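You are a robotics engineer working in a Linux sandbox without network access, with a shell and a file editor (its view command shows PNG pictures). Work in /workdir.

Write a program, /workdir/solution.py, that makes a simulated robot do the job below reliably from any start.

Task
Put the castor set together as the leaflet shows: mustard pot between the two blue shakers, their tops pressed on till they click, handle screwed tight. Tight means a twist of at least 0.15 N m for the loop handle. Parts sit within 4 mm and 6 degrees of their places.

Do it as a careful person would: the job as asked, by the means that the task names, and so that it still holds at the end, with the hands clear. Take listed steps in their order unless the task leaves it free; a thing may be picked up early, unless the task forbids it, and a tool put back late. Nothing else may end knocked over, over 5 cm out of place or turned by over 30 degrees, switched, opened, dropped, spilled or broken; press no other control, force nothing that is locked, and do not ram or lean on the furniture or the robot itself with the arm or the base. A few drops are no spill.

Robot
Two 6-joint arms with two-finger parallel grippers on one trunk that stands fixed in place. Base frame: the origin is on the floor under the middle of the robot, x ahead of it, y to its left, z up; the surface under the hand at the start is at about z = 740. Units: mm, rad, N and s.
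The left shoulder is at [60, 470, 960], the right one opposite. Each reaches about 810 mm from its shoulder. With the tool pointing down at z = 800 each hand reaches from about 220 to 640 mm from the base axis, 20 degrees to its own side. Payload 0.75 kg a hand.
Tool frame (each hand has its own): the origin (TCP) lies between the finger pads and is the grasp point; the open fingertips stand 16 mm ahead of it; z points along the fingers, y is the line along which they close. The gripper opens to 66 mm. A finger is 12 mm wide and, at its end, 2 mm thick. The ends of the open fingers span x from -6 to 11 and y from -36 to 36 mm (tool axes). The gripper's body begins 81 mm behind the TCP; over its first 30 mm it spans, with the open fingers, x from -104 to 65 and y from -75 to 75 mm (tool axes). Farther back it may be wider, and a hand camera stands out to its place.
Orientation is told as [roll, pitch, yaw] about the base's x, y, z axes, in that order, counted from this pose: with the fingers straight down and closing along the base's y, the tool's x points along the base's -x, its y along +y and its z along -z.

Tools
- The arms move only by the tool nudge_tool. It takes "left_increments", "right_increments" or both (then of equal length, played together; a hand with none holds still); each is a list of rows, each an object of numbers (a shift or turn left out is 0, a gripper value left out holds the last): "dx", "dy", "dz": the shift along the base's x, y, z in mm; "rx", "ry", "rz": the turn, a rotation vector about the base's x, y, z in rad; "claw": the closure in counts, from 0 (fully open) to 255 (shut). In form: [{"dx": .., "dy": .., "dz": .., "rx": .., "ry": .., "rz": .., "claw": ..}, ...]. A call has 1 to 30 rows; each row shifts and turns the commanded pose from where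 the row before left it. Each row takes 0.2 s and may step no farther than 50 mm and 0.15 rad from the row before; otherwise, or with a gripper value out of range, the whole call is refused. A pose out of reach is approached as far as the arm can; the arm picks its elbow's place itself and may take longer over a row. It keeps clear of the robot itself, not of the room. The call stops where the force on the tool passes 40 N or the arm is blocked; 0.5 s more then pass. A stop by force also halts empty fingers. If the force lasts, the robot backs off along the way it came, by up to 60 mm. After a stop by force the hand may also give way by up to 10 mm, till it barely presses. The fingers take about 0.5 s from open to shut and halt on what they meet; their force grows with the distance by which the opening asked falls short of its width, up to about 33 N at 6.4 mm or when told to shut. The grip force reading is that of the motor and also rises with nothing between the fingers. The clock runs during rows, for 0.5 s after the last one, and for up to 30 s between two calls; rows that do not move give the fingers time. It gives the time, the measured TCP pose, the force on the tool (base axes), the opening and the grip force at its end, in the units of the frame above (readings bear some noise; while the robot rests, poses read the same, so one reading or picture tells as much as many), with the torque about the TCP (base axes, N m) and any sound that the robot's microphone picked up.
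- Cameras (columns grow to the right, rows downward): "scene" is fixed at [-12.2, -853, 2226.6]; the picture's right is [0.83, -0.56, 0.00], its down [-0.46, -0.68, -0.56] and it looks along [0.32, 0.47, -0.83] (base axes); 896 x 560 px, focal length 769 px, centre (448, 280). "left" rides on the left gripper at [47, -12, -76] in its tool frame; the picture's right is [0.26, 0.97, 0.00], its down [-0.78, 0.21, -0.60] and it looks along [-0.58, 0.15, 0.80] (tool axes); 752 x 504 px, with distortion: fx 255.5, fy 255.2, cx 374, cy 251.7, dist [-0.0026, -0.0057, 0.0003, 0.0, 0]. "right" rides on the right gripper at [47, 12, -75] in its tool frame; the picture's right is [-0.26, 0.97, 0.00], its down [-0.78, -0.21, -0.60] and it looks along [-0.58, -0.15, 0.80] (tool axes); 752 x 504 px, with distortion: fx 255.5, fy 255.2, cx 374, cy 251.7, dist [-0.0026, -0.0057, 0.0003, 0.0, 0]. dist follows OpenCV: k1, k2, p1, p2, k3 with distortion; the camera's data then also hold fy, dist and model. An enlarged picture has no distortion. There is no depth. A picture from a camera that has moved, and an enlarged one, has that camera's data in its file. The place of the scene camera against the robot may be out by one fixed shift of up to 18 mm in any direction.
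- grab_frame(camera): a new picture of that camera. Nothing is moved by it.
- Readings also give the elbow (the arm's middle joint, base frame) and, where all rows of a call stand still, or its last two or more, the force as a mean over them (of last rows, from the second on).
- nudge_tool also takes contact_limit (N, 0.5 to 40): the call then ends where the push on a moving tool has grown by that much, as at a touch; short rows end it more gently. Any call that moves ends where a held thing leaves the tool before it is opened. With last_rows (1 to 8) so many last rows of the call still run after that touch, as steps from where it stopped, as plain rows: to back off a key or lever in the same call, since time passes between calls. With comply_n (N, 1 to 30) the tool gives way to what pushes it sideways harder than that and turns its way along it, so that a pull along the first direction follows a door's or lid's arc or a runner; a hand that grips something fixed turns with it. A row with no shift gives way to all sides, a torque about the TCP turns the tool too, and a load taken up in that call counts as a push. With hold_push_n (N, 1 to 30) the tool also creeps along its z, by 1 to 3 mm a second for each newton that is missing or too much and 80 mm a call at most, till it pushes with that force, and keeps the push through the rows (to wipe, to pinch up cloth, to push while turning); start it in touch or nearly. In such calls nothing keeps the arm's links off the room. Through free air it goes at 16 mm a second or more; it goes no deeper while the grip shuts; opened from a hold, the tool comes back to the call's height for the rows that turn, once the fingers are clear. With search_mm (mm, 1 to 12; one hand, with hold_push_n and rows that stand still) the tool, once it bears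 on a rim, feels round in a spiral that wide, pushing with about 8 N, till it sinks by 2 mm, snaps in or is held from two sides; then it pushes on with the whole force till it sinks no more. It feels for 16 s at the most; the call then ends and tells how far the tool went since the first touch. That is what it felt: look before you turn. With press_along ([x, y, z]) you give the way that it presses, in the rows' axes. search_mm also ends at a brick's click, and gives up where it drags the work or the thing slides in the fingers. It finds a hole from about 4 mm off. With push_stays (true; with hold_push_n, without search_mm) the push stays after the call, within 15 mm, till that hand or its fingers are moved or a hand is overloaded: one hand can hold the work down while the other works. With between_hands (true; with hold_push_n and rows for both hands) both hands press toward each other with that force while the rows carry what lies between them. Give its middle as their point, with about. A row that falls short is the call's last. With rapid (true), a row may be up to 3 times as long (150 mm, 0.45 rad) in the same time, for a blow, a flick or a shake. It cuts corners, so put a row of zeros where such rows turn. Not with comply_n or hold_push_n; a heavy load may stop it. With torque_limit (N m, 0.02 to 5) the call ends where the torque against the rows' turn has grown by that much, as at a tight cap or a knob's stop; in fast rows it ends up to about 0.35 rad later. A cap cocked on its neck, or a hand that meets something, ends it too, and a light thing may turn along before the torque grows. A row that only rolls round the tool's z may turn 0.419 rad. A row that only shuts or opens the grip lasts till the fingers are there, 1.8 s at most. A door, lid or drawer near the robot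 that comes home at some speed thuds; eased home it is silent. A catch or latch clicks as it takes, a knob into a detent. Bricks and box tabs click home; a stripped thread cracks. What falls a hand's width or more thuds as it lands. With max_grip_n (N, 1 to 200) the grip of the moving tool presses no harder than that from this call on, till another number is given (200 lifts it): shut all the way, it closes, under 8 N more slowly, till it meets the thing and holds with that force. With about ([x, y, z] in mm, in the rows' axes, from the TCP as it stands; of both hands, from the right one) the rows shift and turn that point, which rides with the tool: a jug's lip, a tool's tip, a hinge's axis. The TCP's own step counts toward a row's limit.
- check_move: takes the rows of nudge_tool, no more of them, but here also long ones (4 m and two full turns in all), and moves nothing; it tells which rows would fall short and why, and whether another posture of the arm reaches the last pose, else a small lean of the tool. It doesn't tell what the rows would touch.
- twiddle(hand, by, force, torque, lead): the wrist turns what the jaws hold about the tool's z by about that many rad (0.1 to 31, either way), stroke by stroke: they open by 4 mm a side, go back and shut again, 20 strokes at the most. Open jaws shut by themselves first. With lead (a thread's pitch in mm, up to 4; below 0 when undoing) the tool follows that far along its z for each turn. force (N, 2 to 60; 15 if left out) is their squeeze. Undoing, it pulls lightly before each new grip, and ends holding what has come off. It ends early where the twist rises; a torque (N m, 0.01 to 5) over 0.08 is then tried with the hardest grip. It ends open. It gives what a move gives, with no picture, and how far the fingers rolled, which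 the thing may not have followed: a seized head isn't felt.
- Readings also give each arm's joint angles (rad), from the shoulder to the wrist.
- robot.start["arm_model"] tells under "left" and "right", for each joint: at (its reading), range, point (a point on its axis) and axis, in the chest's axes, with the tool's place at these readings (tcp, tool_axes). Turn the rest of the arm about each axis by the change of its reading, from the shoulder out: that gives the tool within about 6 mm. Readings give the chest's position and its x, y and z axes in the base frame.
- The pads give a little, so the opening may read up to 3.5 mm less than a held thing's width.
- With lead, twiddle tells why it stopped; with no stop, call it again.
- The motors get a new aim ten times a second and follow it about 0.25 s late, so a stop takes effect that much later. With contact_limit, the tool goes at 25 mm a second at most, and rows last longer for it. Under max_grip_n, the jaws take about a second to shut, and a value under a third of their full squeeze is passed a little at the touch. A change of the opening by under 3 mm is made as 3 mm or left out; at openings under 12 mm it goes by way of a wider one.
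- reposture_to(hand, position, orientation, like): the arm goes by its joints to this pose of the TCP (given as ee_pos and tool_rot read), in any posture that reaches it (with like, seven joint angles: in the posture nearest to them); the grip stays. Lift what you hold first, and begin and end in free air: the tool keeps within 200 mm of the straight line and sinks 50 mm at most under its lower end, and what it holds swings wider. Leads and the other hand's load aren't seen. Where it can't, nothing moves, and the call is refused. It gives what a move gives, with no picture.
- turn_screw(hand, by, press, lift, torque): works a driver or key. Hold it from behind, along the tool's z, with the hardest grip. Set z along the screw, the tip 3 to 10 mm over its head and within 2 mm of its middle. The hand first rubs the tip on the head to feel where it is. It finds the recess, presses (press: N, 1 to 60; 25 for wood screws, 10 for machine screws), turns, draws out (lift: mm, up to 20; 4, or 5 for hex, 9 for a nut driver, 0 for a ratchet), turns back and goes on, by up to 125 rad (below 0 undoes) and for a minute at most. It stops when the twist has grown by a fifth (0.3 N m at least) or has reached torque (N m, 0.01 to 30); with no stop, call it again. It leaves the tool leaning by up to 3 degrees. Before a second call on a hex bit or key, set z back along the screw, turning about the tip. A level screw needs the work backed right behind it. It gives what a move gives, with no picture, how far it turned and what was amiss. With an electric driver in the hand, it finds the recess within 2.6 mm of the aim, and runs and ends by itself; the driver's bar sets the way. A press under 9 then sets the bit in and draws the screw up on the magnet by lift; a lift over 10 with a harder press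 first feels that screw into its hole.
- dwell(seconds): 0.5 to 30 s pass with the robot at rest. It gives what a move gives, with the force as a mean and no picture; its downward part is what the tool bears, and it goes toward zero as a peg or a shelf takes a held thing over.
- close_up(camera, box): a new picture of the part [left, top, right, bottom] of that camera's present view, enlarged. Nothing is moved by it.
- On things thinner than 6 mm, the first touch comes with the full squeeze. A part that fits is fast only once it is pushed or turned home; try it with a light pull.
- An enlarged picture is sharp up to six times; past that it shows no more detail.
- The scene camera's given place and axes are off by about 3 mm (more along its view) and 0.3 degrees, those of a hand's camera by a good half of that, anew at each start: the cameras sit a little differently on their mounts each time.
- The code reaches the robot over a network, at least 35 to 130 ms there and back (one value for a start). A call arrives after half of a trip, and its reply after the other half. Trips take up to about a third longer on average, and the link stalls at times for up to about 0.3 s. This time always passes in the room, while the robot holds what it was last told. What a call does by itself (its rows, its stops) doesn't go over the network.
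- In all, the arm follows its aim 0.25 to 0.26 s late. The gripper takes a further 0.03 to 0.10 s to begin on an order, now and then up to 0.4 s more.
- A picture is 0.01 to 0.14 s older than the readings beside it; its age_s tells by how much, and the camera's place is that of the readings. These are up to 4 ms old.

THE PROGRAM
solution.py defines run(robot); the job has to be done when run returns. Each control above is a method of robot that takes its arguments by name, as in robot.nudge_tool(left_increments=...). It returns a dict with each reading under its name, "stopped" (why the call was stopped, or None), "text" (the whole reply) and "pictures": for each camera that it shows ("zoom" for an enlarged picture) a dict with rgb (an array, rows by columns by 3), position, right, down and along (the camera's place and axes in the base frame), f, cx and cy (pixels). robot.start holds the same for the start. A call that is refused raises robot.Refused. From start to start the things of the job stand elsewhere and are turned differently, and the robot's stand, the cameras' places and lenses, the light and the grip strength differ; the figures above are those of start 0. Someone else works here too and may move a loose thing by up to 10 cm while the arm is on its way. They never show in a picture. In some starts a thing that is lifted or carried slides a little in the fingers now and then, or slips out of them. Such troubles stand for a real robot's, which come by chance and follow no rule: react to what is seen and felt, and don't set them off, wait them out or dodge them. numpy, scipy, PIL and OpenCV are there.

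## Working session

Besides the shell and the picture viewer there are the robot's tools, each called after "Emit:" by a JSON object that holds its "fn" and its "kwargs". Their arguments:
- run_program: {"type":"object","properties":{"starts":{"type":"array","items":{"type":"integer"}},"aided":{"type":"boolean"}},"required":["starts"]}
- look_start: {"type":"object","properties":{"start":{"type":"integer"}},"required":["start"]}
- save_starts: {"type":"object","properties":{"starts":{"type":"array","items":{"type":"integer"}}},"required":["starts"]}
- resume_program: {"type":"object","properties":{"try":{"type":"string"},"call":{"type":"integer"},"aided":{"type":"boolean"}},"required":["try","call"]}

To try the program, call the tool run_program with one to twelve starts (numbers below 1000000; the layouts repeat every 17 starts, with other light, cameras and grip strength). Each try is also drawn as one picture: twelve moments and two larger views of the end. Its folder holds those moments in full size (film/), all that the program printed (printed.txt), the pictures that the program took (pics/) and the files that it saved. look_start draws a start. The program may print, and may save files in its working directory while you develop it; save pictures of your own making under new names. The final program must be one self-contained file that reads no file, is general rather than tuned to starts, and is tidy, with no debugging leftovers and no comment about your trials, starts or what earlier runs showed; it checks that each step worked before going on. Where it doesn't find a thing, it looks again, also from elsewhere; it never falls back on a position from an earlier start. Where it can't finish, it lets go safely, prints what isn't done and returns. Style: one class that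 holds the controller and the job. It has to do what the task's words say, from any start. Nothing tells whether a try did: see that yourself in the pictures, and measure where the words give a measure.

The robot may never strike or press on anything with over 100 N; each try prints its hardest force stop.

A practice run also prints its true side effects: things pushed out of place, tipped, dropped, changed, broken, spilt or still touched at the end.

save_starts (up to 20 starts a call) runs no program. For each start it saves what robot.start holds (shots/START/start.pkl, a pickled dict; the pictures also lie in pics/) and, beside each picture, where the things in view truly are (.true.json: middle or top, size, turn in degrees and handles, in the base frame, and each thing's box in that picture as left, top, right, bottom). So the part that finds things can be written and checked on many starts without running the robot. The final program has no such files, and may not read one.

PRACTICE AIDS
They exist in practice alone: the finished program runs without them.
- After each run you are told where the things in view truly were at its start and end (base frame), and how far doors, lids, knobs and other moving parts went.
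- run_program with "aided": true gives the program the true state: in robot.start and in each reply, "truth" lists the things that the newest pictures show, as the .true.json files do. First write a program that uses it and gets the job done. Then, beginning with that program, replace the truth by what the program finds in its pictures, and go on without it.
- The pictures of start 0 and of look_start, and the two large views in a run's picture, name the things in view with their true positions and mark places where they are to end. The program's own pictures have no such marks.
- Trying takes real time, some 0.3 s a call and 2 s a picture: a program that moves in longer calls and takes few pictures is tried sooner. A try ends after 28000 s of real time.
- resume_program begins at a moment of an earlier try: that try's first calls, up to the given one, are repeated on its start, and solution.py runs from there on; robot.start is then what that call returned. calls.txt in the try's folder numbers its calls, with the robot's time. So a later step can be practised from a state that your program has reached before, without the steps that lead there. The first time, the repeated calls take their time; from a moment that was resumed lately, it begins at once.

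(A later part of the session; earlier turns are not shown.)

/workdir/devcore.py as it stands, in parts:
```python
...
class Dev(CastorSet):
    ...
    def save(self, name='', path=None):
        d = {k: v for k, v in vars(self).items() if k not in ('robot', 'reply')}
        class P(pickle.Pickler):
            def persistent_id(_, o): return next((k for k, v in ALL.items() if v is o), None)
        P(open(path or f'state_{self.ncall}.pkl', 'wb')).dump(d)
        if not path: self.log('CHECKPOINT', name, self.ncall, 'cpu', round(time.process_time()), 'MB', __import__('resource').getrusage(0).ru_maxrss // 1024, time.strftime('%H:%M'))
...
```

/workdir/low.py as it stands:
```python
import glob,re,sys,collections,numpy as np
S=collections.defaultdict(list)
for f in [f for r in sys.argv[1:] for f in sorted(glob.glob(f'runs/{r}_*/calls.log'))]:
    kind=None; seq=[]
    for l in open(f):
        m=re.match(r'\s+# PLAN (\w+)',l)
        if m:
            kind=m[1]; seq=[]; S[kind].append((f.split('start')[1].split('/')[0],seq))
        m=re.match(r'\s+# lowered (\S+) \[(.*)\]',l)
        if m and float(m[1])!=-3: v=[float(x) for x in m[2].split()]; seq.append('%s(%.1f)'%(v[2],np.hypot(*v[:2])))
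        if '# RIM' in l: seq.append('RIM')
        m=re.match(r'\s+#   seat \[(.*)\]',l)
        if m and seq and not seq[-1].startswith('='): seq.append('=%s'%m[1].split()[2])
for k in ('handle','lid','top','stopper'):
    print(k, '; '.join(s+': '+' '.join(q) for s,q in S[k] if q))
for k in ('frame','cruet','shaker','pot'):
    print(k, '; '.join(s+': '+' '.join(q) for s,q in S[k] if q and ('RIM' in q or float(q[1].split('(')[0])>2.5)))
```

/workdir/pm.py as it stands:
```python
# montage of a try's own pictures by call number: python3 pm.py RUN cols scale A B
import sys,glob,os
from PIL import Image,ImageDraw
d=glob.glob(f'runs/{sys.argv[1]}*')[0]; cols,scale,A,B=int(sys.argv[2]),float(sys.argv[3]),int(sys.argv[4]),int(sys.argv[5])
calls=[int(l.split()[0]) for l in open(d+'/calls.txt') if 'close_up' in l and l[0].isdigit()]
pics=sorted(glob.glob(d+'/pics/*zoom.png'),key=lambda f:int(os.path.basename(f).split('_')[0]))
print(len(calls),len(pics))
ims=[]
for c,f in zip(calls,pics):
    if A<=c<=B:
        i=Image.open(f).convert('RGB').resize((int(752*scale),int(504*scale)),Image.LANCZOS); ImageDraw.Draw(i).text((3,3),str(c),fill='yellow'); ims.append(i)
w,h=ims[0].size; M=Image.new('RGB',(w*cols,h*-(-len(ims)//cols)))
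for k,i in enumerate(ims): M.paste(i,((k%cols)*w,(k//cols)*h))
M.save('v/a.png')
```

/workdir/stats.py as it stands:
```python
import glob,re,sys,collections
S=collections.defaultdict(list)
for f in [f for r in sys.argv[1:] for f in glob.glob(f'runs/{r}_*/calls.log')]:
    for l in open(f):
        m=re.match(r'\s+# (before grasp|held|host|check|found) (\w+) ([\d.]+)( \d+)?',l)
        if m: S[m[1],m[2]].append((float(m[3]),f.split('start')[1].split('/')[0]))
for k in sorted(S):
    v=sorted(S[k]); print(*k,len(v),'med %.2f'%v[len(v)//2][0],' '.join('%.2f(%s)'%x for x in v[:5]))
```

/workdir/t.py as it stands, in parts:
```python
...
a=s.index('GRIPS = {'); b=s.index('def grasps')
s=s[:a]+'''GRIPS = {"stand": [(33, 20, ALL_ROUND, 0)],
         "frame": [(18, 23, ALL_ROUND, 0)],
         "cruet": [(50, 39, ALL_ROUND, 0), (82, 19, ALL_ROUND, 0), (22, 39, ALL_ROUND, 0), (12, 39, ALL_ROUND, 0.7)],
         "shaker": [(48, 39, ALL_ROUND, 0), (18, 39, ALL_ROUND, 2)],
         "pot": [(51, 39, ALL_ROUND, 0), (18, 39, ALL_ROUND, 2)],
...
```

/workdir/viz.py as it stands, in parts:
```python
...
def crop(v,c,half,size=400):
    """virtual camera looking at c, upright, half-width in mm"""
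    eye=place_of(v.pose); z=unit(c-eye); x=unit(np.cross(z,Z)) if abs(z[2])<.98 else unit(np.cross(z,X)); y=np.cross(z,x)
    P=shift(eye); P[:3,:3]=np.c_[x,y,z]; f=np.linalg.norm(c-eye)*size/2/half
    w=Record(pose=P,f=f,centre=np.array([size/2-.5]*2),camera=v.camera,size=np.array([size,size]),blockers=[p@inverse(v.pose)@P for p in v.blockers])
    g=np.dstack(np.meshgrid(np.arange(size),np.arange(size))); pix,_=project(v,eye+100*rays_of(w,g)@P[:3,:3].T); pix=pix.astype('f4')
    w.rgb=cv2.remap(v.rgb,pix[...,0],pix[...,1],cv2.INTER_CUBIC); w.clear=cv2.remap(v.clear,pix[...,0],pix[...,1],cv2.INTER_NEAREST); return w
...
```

```bash
cd /workdir; cp -r src old/src_run039
sed -i "s|        if '# RIM' in l: seq.append('RIM')|        if '# RIM' in l: seq.append('RIM')\n        m=re.match(r'\\\\s+# height (\\\\S+)',l)\n        if m and seq and seq[-1][-1]==')': seq.append('h%.1f'%float(m[1]))|" low.py; python3 low.py 039; python3 stats.py 039; python3 - <<'EOF'
from PIL import Image
import glob
f=sorted(glob.glob('/workdir/runs/039_start66/film/*'))[-1]
i=Image.open(f); print(i.size)
Image.open('/workdir/runs/039_start66/film.png').crop((0,600,1280,1000)).save('/workdir/v/a.png')
EOF
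```

```text
handle 51: 4.3(2.8) 2.2(0.6) h1.9 =1.6; 52: 2.7(1.3) 2.0(0.7) h2.0 =1.8; 57: 3.5(3.6) 1.6(0.4) h1.1 =1.; 58: 8.9(2.9) RIM 4.3(0.4) 0.6(0.2) h1.4 =1.2; 60: 4.1(1.1) 1.1(0.7) h1.7 =2.; 61: 5.3(0.9) 2.2(0.4) h1.5 =1.3; 62: 4.1(1.1) 2.9(0.4) h2.1 =1.9; 65: 2.8(0.3) 2.8(0.3) h1.8 =1.2; 66: 3.7(1.5) 2.1(0.8) h2.4 =1.7; 71: 3.9(1.7) 2.6(0.5) h2.0 =2.2; 72: 1.7(0.7) 1.5(0.3) h1.3 =1.6; 80: 3.3(1.9) 2.3(0.4) h2.5 =2.1
lid 51: -0.6(1.5) -0.6(0.0) h-1.4 =-1.3; 52: 0.6(1.4) -0.4(0.7) h-0.4 =-0.6; 57: -0.2(1.5) -0.0(1.2) h-0.8 =-0.6; 58: 0.5(3.4) -1.4(1.8) h-0.9 =-0.9; 60: 0.1(1.5) -0.8(0.8) h-0.3 =-2.; 61: -0.8(3.0) -0.7(2.3) h-2.8 =-2.5; 62: 0.3(2.1) 0.4(1.2) h-0.9 =-0.8; 65: 0.1(2.1) -0.7(1.2) h-0.7 =-1.7; 66: 0.9(1.6) -0.4(0.8) h-1.0 =-2.7; 71: -0.3(1.8) -0.8(0.5) h-1.2 =-1.2; 72: -0.3(2.3) -0.7(2.0) h-0.8 =-1.1; 80: 5.6(2.2) RIM -0.9(1.9) -0.9(1.0) h0.1 =-2.1
top 51: 1.2(2.3) 1.1(1.1) h1.4 =0.3; 51: 1.5(2.5) 0.8(0.9) h0.0 =0.3; 52: 1.9(3.7) 1.2(0.1) h1.3 =-0.3; 52: 6.6(0.9) 1.9(0.1) h2.1 =0.4; 57: 3.0(2.0) 1.3(0.9) h1.6 =1.4; 57: 4.7(1.1) 1.2(0.7) h0.9 =-0.1; 58: 11.0(4.9) RIM 10.0(5.4) RIM 4.6(3.4) 0.4(2.2) h0.9 =-0.1; 58: 1.0(3.1) 0.8(1.5) h1.1 =0.6; 60: 4.1(1.1) 2.2(1.1) h0.8 =-0.; 60: 5.2(3.1) 1.3(1.9) h1.2 =0.5; 61: 5.2(1.1) 1.2(0.4) h1.8 =-0.3; 61: 4.6(0.6) 1.5(1.7) h1.0 =0.3; 62: 2.3(3.2) 1.3(1.6) h1.3 =0.9; 62: 3.0(1.8) 1.2(0.7) h1.3 =0.1; 65: 5.5(0.9) 0.8(1.1) h0.3 =-0.9; 65: 1.3(3.1) 1.1(1.4) h1.0 =0.; 66: 4.5(0.7) 1.9(1.3) h1.3 =0.2; 66: 2.5(0.9) 1.6(3.1) h1.4 =1.4; 71: 2.8(1.8) 1.5(0.8) h1.0 =1.4; 71: 2.6(3.8) 1.1(1.1) h0.1 =-0.6; 72: 3.4(2.1) 1.8(1.6) h1.4 =0.5; 72: 2.3(0.4) 1.1(0.7) h0.8 =0.2; 80: 5.4(0.4) 0.6(0.8) h1.0 =-0.1; 80: 5.1(0.5) 1.2(0.4) h0.8 =1.6
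stopper 51: 7.7(1.5) 0.0(1.1) h0.1 =0.2; 51: 6.4(1.5) -0.3(1.1) h0.1 =0.1; 52: 4.8(1.2) -0.2(0.8) h0.3 =0.3; 52: 1.3(6.1) -0.0(1.7) h0.1 =0.1; 57: 3.5(2.2) -0.7(0.5) h-0.8 =0.1; 57: 7.0(3.0) -0.1(1.1) h0.1 =0.1; 58: 8.3(3.3) 1.4(0.9) h0.1 =0.1; 58: 3.9(3.0) -0.0(0.2) h0.1 =0.1; 60: 6.8(2.5) 0.5(0.7) h0.2 =0.2; 60: 6.6(0.7) 1.5(0.8) h0.3 =0.2; 61: 8.2(0.7) -0.0(0.7) h0.3 =0.1; 61: 6.2(2.2) 0.2(0.2) h0.1 =0.1; 62: 6.8(0.8) 0.5(0.2) h0.2 =0.2; 62: 4.4(2.8) -0.4(0.8) h0.1 =0.1; 65: 7.2(1.3) 0.1(1.8) h0.2 =-0.; 65: 7.8(0.7) -0.3(2.0) h0.5 =0.1; 66: 6.3(3.4) -0.1(0.4) h0.1 =0.4; 66: 5.9(1.4) -0.1(1.4) h0.2 =0.1; 71: 6.5(4.2) -0.2(2.0) h0.1 =-0.; 71: 1.2(2.9) 0.6(0.7) h0.0 =-0.; 72: 3.6(3.3) -0.1(1.7) h0.4 =0.4; 72: 7.3(2.1) 0.2(2.1) h0.0 =0.1; 80: 7.1(1.5) 0.0(0.4) h0.1 =0.1; 80: 5.0(1.6) 1.5(1.0) h0.1 =0.
frame 80: 33.1(0.8) RIM 30.2(1.5) -0.8(1.8) =0.2
cruet 
shaker 
pot 
before grasp cruet 33 med 0.62 0.50(62) 0.52(65) 0.54(57) 0.56(60) 0.57(61)
before grasp frame 13 med 0.61 0.42(51) 0.47(80) 0.55(58) 0.55(62) 0.61(52)
before grasp handle 100 med 0.47 0.35(80) 0.36(51) 0.40(52) 0.41(52) 0.41(65)
before grasp lid 15 med 0.52 0.34(80) 0.39(61) 0.40(51) 0.46(65) 0.49(71)
before grasp pot 24 med 0.69 0.08(62) 0.53(80) 0.61(72) 0.63(51) 0.64(57)
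before grasp shaker 37 med 0.62 0.03(57) 0.05(71) 0.54(80) 0.55(65) 0.56(66)
before grasp stand 4 med 0.64 0.47(62) 0.52(71) 0.64(72) 0.67(57)
before grasp stopper 25 med 0.53 0.38(61) 0.38(80) 0.46(60) 0.46(62) 0.48(61)
before grasp top 27 med 0.58 0.06(66) 0.46(80) 0.51(80) 0.52(62) 0.55(61)
check cruet 24 med 0.61 0.55(51) 0.55(52) 0.55(66) 0.56(52) 0.56(71)
check frame 13 med 0.53 0.11(72) 0.45(72) 0.48(62) 0.48(71) 0.51(51)
check handle 12 med 0.48 0.44(58) 0.46(57) 0.47(66) 0.47(71) 0.48(61)
check lid 12 med 0.45 0.33(80) 0.37(61) 0.39(66) 0.42(65) 0.42(71)
check pot 12 med 0.63 0.55(62) 0.57(51) 0.58(80) 0.59(57) 0.61(58)
check shaker 24 med 0.59 0.53(80) 0.55(52) 0.55(57) 0.55(58) 0.55(66)
check stopper 24 med 0.52 0.43(51) 0.44(80) 0.45(61) 0.46(57) 0.46(61)
check top 24 med 0.65 0.57(58) 0.60(62) 0.62(57) 0.62(66) 0.63(52)
found cruet 26 med 0.60 0.40(72) 0.42(57) 0.51(80) 0.54(60) 0.55(62)
found frame 12 med 0.58 0.53(61) 0.54(80) 0.56(51) 0.56(62) 0.56(71)
found handle 12 med 0.40 0.37(51) 0.37(62) 0.37(72) 0.38(65) 0.39(58)
found lid 12 med 0.50 0.34(51) 0.36(62) 0.40(60) 0.42(66) 0.46(72)
found pot 15 med 0.68 0.57(61) 0.60(72) 0.61(51) 0.62(71) 0.66(60)
found shaker 28 med 0.60 0.52(72) 0.53(72) 0.54(65) 0.54(65) 0.54(66)
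found stopper 24 med 0.46 0.35(51) 0.36(51) 0.37(80) 0.39(61) 0.40(72)
found top 25 med 0.49 0.42(72) 0.42(80) 0.45(57) 0.45(72) 0.46(51)
held cruet 55 med 0.61 0.44(71) 0.45(80) 0.47(51) 0.48(71) 0.49(57)
held frame 25 med 0.57 0.29(80) 0.43(57) 0.43(65) 0.48(71) 0.56(61)
held handle 41 med 0.47 0.40(66) 0.40(80) 0.42(52) 0.42(61) 0.42(71)
held lid 40 med 0.47 0.33(80) 0.36(80) 0.36(80) 0.37(51) 0.38(61)
held pot 33 med 0.64 0.44(62) 0.47(80) 0.49(51) 0.52(58) 0.53(61)
held shaker 57 med 0.59 0.45(52) 0.47(58) 0.49(52) 0.52(60) 0.53(52)
held stopper 73 med 0.51 0.28(71) 0.34(57) 0.36(80) 0.37(72) 0.39(60)
held top 76 med 0.63 0.50(61) 0.54(61) 0.54(71) 0.58(62) 0.58(80)
host cruet 96 med 0.58 0.46(72) 0.47(80) 0.48(80) 0.48(80) 0.49(66)
host frame 180 med 0.52 0.40(61) 0.42(65) 0.44(61) 0.45(52) 0.45(65)
host pot 49 med 0.54 0.41(80) 0.42(57) 0.43(52) 0.44(65) 0.44(71)
host shaker 98 med 0.53 0.39(52) 0.40(52) 0.40(80) 0.42(60) 0.43(57)
host stand 89 med 0.47 0.00(65) 0.00(66) 0.00(66) 0.00(71) 0.00(71)
(640, 400)
```

View /workdir/v/a.png

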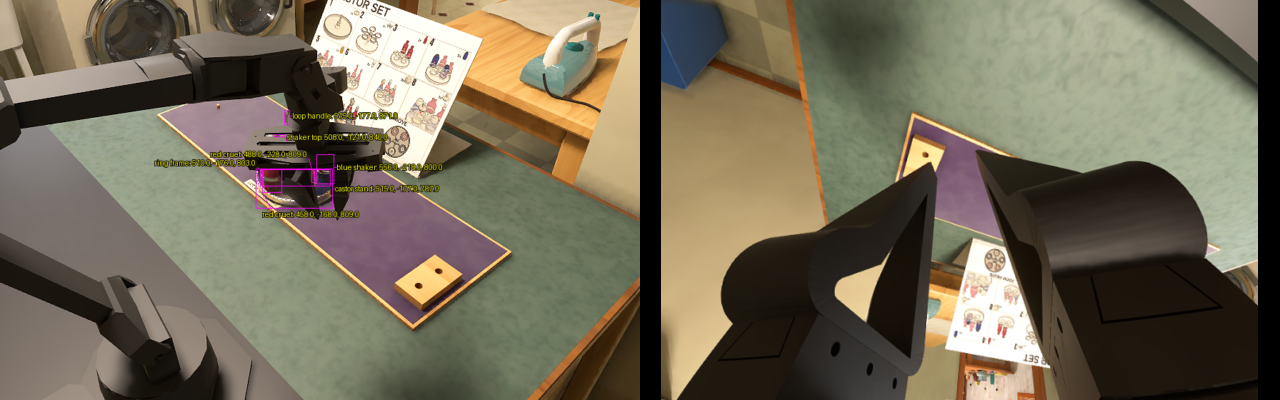

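```bash
cd /workdir && tail -25 runs/039_start66/calls.log | grep -v " nudge" | cut -c1-120; python3 pm.py 039_start66 3 0.55 884 894; grep -h "twist" runs/039_*/calls.log | awk '$3>17' | awk '{print $3, $(NF-3), $(NF-2), $(NF-1), $NF}' | tr '\n' '|'
```

```text
   # settled 1 0.7 [-0.7 -0.1 -0.6]
   # settled 5 0.54 [-0.1  0.3 -0.9]
   # twist 19.45 0.00/5.5 0.20/5.5 0.30/5.3 0.47/5.5 0.61/5.5
890 pic scene
891 pic right
   # unchecked shaker
   # CHECKPOINT  891 cpu 79 MB 337 18:13
892 dwell seconds=2 1334.0 [ 513.7 -176.2  958.1] F [1.0, 1.9, -7.2] T [0.11, -0.33, 0.05] w 22.2 0.1 
266 266
18.85 0.28/5.1 0.38/5.0 0.36/5.0 0.39/5.0|19.25 0.00/5.6 0.36/5.8 0.51/6.2 0.71/6.4|18.85 0.13/4.9 0.10/4.9 0.15/4.9 0.20/4.7|19.35 0.32/6.0 0.33/6.2 0.48/6.5 0.63/7.0|18.85 0.08/4.6 0.07/4.6 0.09/4.6 0.09/4.6|19.55 0.32/4.6 0.43/4.6 0.65/5.0 0.67/6.6|18.84 0.03/5.1 0.14/4.9 0.13/4.9 0.11/4.9|20.04 0.42/5.8 0.42/5.8 0.59/6.0 0.66/7.0|18.85 0.05/4.3 0.04/4.3 0.05/4.3 0.07/4.3|21.99 0.07/4.9 0.13/4.9 0.14/4.6 0.18/4.6|22.69 0.46/5.4 0.43/5.1 0.53/5.1 0.57/5.1|18.85 0.18/5.6 0.22/5.6 0.14/5.2 0.18/5.0|19.35 0.33/5.0 0.39/5.0 0.51/5.3 0.72/5.5|18.84 0.07/5.0 0.07/5.0 0.09/4.8 0.08/4.8|19.34 0.00/5.9 0.20/5.6 0.46/5.6 0.59/5.9|18.85 0.10/5.5 0.11/5.5 0.18/5.5 0.14/5.9|19.55 0.29/6.2 0.44/6.8 0.59/7.2 0.68/7.9|18.85 0.00/4.8 0.10/4.8 0.09/4.8 0.14/4.8|19.45 0.20/5.5 0.30/5.3 0.47/5.5 0.61/5.5|18.85 0.15/5.3 0.13/5.3 0.16/5.1 0.32/5.1|19.35 0.31/6.8 0.40/7.0 0.62/7.2 0.63/8.2|18.85 0.15/5.2 0.23/5.2 0.24/5.2 0.30/5.2|19.15 19.15 0.00/5.5 0.47/5.7 0.65/6.0|18.71 0.47/4.8 0.30/5.0 0.68/5.3 0.60/6.0|
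```

View /workdir/v/a.png

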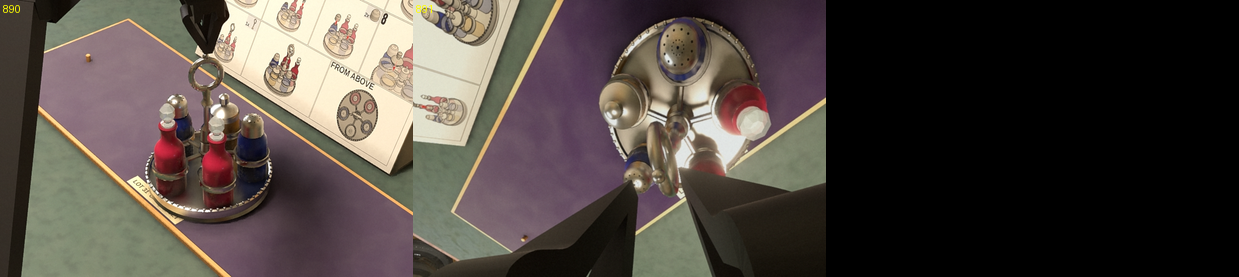

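```bash
cd /workdir && export OMP_NUM_THREADS=1 OPENBLAS_NUM_THREADS=1; cat drop.py | cut -c1-220; (time python3 drop.py 0 8 > o1.txt) 2>&1 | grep real & python3 drop.py 8 17 > o2.txt; wait; cat o1.txt o2.txt | cut -c1-200 | tail -50
```

```text
# parts dropped at random in the middle of the job: is there a plan?
from dry import *
TILTS={'cruet':[1.57],'shaker':[1.57,1.57,3.14],'pot':[1.57,1.57,3.14],'stopper':[1.62],'top':[1.6,3.14,0],'lid':[2.1,0.87,0],'handle':[1.66]}
for seed in range(int(sys.argv[1]),int(sys.argv[2])):
    r=np.random.default_rng(seed); L=r.choice([0,1,2,5,7,10,13,14,15,16]); d=state(L); n=r.integers(2,13)
    for p in d.parts[1:n]:
        seat=d.seats_for(p.kind)[0]; p.pose=seat.host.pose@seat.pose; p.seat=seat
    p=d.parts[n]; home=middle_of(p)
    for q in d.parts[n+1:]:
        if q.kind==p.kind: seat=d.seats_for(q.kind)[0]; q.pose=seat.host.pose@seat.pose; q.seat=seat
    for k in range(200):
        spot=home+r.uniform()*(place_of(d.stand.pose)-home)+[*r.normal(size=2)*60,0]; t=r.choice(TILTS[p.kind])
        p.pose=lay_down(p.solid,(shift(spot)@spin(Z,r.uniform(0,7))@spin(Y,t)@spin(Z,np.pi/2)@shift(-p.solid.middle))[None],d.ground)[0]
        if np.ptp(ground_height(d.ground,hull_of(p)))<2 and clearance(d.loose_things(p),carry(p.pose,p.solid.edges[:,0])).min()>0.5 and place_of(inverse(d.room[1].pose),middle_of(p))[0]<-20: break
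    else: continue
    gaps='set %d'%clearance([d.stand],hull_of(p),99).min(),'edge %d'%(np.abs(place_of(inverse(d.room[0].pose),middle_of(p))[1])-130)
    info=(seed,L,p.kind,round(np.degrees(t)),middle_of(p).round(),*gaps); out=[]
    try:
        for k in range(7):
            plan=d.plan(p.kind); q=plan.part; q.pose=plan.put@inverse(plan.grasp); out.append('%s%.1f'%(q.kind[:2],plan.cost))
            if plan.place.seat: break
            if tilt_of(q.pose)<.8: q.pose=lay_down(q.solid,shift([place_of(q.pose)]),d.ground)[0]
        else: out.append('LOOP')
    except RuntimeError: out.append('FAIL')
    print(*info,*out,flush=True)
    if out[-1]=='FAIL' and len(sys.argv)>3:
        H=holds_for(d.arms.values(),p); fmt=lambda h,c:'%s%d/%d:%.1f'%(h.arm.hand[0],round(np.degrees(h.pitch)),h.height,c)
        for name,th in (('all',d.loose_things(p)),('none',[])):
            o=[fmt(h,c) for h in H if np.isfinite(c:=picking_costs(h,p,25,th,d.supports()).min())]; print('   pick',name,*o[:16])
            if o: break
        seat=d.seats_for(p.kind)[0]
        for name,pl in [('seat',new_place(seat.host.pose@seat.pose,35))]+[('stage',s) for s in d.stages_for(p)[:3]]:
            print('   put',name,round(np.degrees(tilt_of(pl.pose))),*[fmt(h,c) for h in H if abs(h.pitch)>1.2 and np.isfinite(c:=working_costs(h.arm,pl.pose@grasps(h,AZIMUTHS),h.width+8,pl,d.loose_things(p),d.supports())
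real	0m11.954s
0 15 top 0 [ 561. -269.  760.] set 3 edge -121 to0.4
1 7 stopper 93 [493.  -9. 759.] set 1 edge -89 st11.2 st0.9
2 15 shaker 180 [ 596. -270.  786.] set 22 edge -86 sh5.2 sh0.9
3 15 cruet 90 [ 361. -336.  760.] set 39 edge 60 cr0.4
4 14 handle 95 [657. 294. 757.] set 41 edge -32 ha4.1
5 13 top 92 [ 417. -127.  764.] set 39 edge -23 to0.7
6 7 stopper 93 [ 593. -134.  759.] set 99 edge -71 st6.8 st0.9
7 16 stopper 93 [ 453. -169.  759.] set 39 edge -83 st1.0
8 14 shaker 90 [ 517. -148.  768.] set 39 edge -116 sh1.5
9 7 lid 50 [324.  14. 761.] set 39 edge 79 li0.2
10 14 handle 95 [524. 384. 757.] set 99 edge -88 ha0.9
11 1 cruet 90 [620. -84. 769.] set 39 edge -36 cr4.8 cr0.4
12 13 shaker 180 [ 557. -279.  786.] set 99 edge -108 sh5.4 sh1.0
13 15 lid 0 [ 499. -376.  765.] set 41 edge -78 li0.1
14 1 lid 50 [ 337. -222.  761.] set 99 edge 62 li0.2
15 16 top 180 [ 440. -146.  760.] set 38 edge -72 to5.0 to0.6
16 10 stopper 93 [ 609. -143.  759.] set 39 edge -45 st1.0
```

```bash
cd /workdir && export OMP_NUM_THREADS=1 OPENBLAS_NUM_THREADS=1; (python3 drop.py 17 170 > o1.txt) & python3 drop.py 170 320 > o2.txt; wait; cat o1.txt o2.txt | wc -l; cat o1.txt o2.txt | grep "FAIL\|LOOP" | cut -c1-200
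```

```text
303
63 7 stopper 93 [367.  85. 750.] set 5 edge 36 FAIL
68 7 stopper 93 [529.  22. 759.] set 3 edge -125 FAIL
73 15 stopper 93 [ 586. -249.  759.] set 2 edge -96 FAIL
95 7 stopper 93 [604.  59. 759.] set 37 edge -59 FAIL
105 2 top 180 [585. -36. 760.] set 19 edge -69 FAIL
118 5 handle 95 [501. 349. 757.] set 99 edge -105 FAIL
169 16 stopper 93 [648. -87. 750.] set 7 edge 23 FAIL
186 0 stopper 93 [621.   2. 759.] set 39 edge -13 FAIL
213 1 top 180 [587.  28. 760.] set 5 edge -67 FAIL
234 7 top 0 [586.  70. 760.] set 24 edge -77 FAIL
256 7 top 92 [598.  55. 764.] set 39 edge -65 FAIL
296 0 top 92 [432. -87. 764.] set 2 edge -50 FAIL
```

```bash
cd /workdir && export OMP_NUM_THREADS=1 OPENBLAS_NUM_THREADS=1; python3 drop.py 118 119 v | cut -c1-330; python3 drop.py 95 96 v | cut -c1-300 | head -3;  python3 drop.py 186 187 v | cut -c1-300 | head -3
```

```text
118 5 handle 95 [501. 349. 757.] set 99 edge -105 FAIL
   pick all
   pick none
   put seat 0 l-90/90:0.7 l-80/90:0.5 l-70/90:0.4 l70/90:0.4 l80/90:0.5 l90/90:0.7 r-90/90:0.7 r-80/90:0.5 r-70/90:0.4 r70/90:0.4 r80/90:0.5 r90/90:0.7
   put stage 0 l-90/90:0.6 l-80/90:0.5 l-70/90:0.4 l70/90:0.4 r-90/90:0.6 r-80/90:0.5 r-70/90:0.4 r70/90:0.4
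   put stage 94 l-100/33:0.6 l-90/33:0.6 l70/33:1.4 l80/33:0.9 l90/33:0.6 r-100/33:0.6 r-90/33:0.6 r70/33:1.9 r80/33:0.9 r90/33:0.6
   put stage 94 l-110/33:2.8 l-100/33:0.7 l-90/33:0.6 l-80/33:0.9 l-70/33:1.1 l70/33:1.1 l80/33:0.9 l90/33:0.6 l100/33:0.7 l110/33:3.2 r-120/33:1.5 r-110/33:0.9 r-100/33:0.6 r-90/33:0.6 r-80/33:1.7
95 7 stopper 93 [604.  59. 759.] set 37 edge -59 FAIL
   pick all
   pick none l-70/30:5.0 l-60/30:1.5 l-50/30:1.0 l40/30:0.9 l50/30:1.0 l60/30:1.6 l70/30:5.9 l-60/6:2.5 l-50/6:1.1 l40/6:0.7 l50/6:1.1 l60/6:2.7
186 0 stopper 93 [621.   2. 759.] set 39 edge -13 FAIL
   pick all
   pick none l-110/6:5.5 l-106/6:5.3 l-104/6:5.3 l-101/6:5.4 l-98/6:5.7 l-94/6:4.8 l-92/6:5.2 l92/6:5.1 l94/6:4.7 l98/6:5.6 l101/6:5.3 l104/6:5.2 l106/6:5.3 l110/6:5.6 r40/30:3.3 r-58/30:6.4
```

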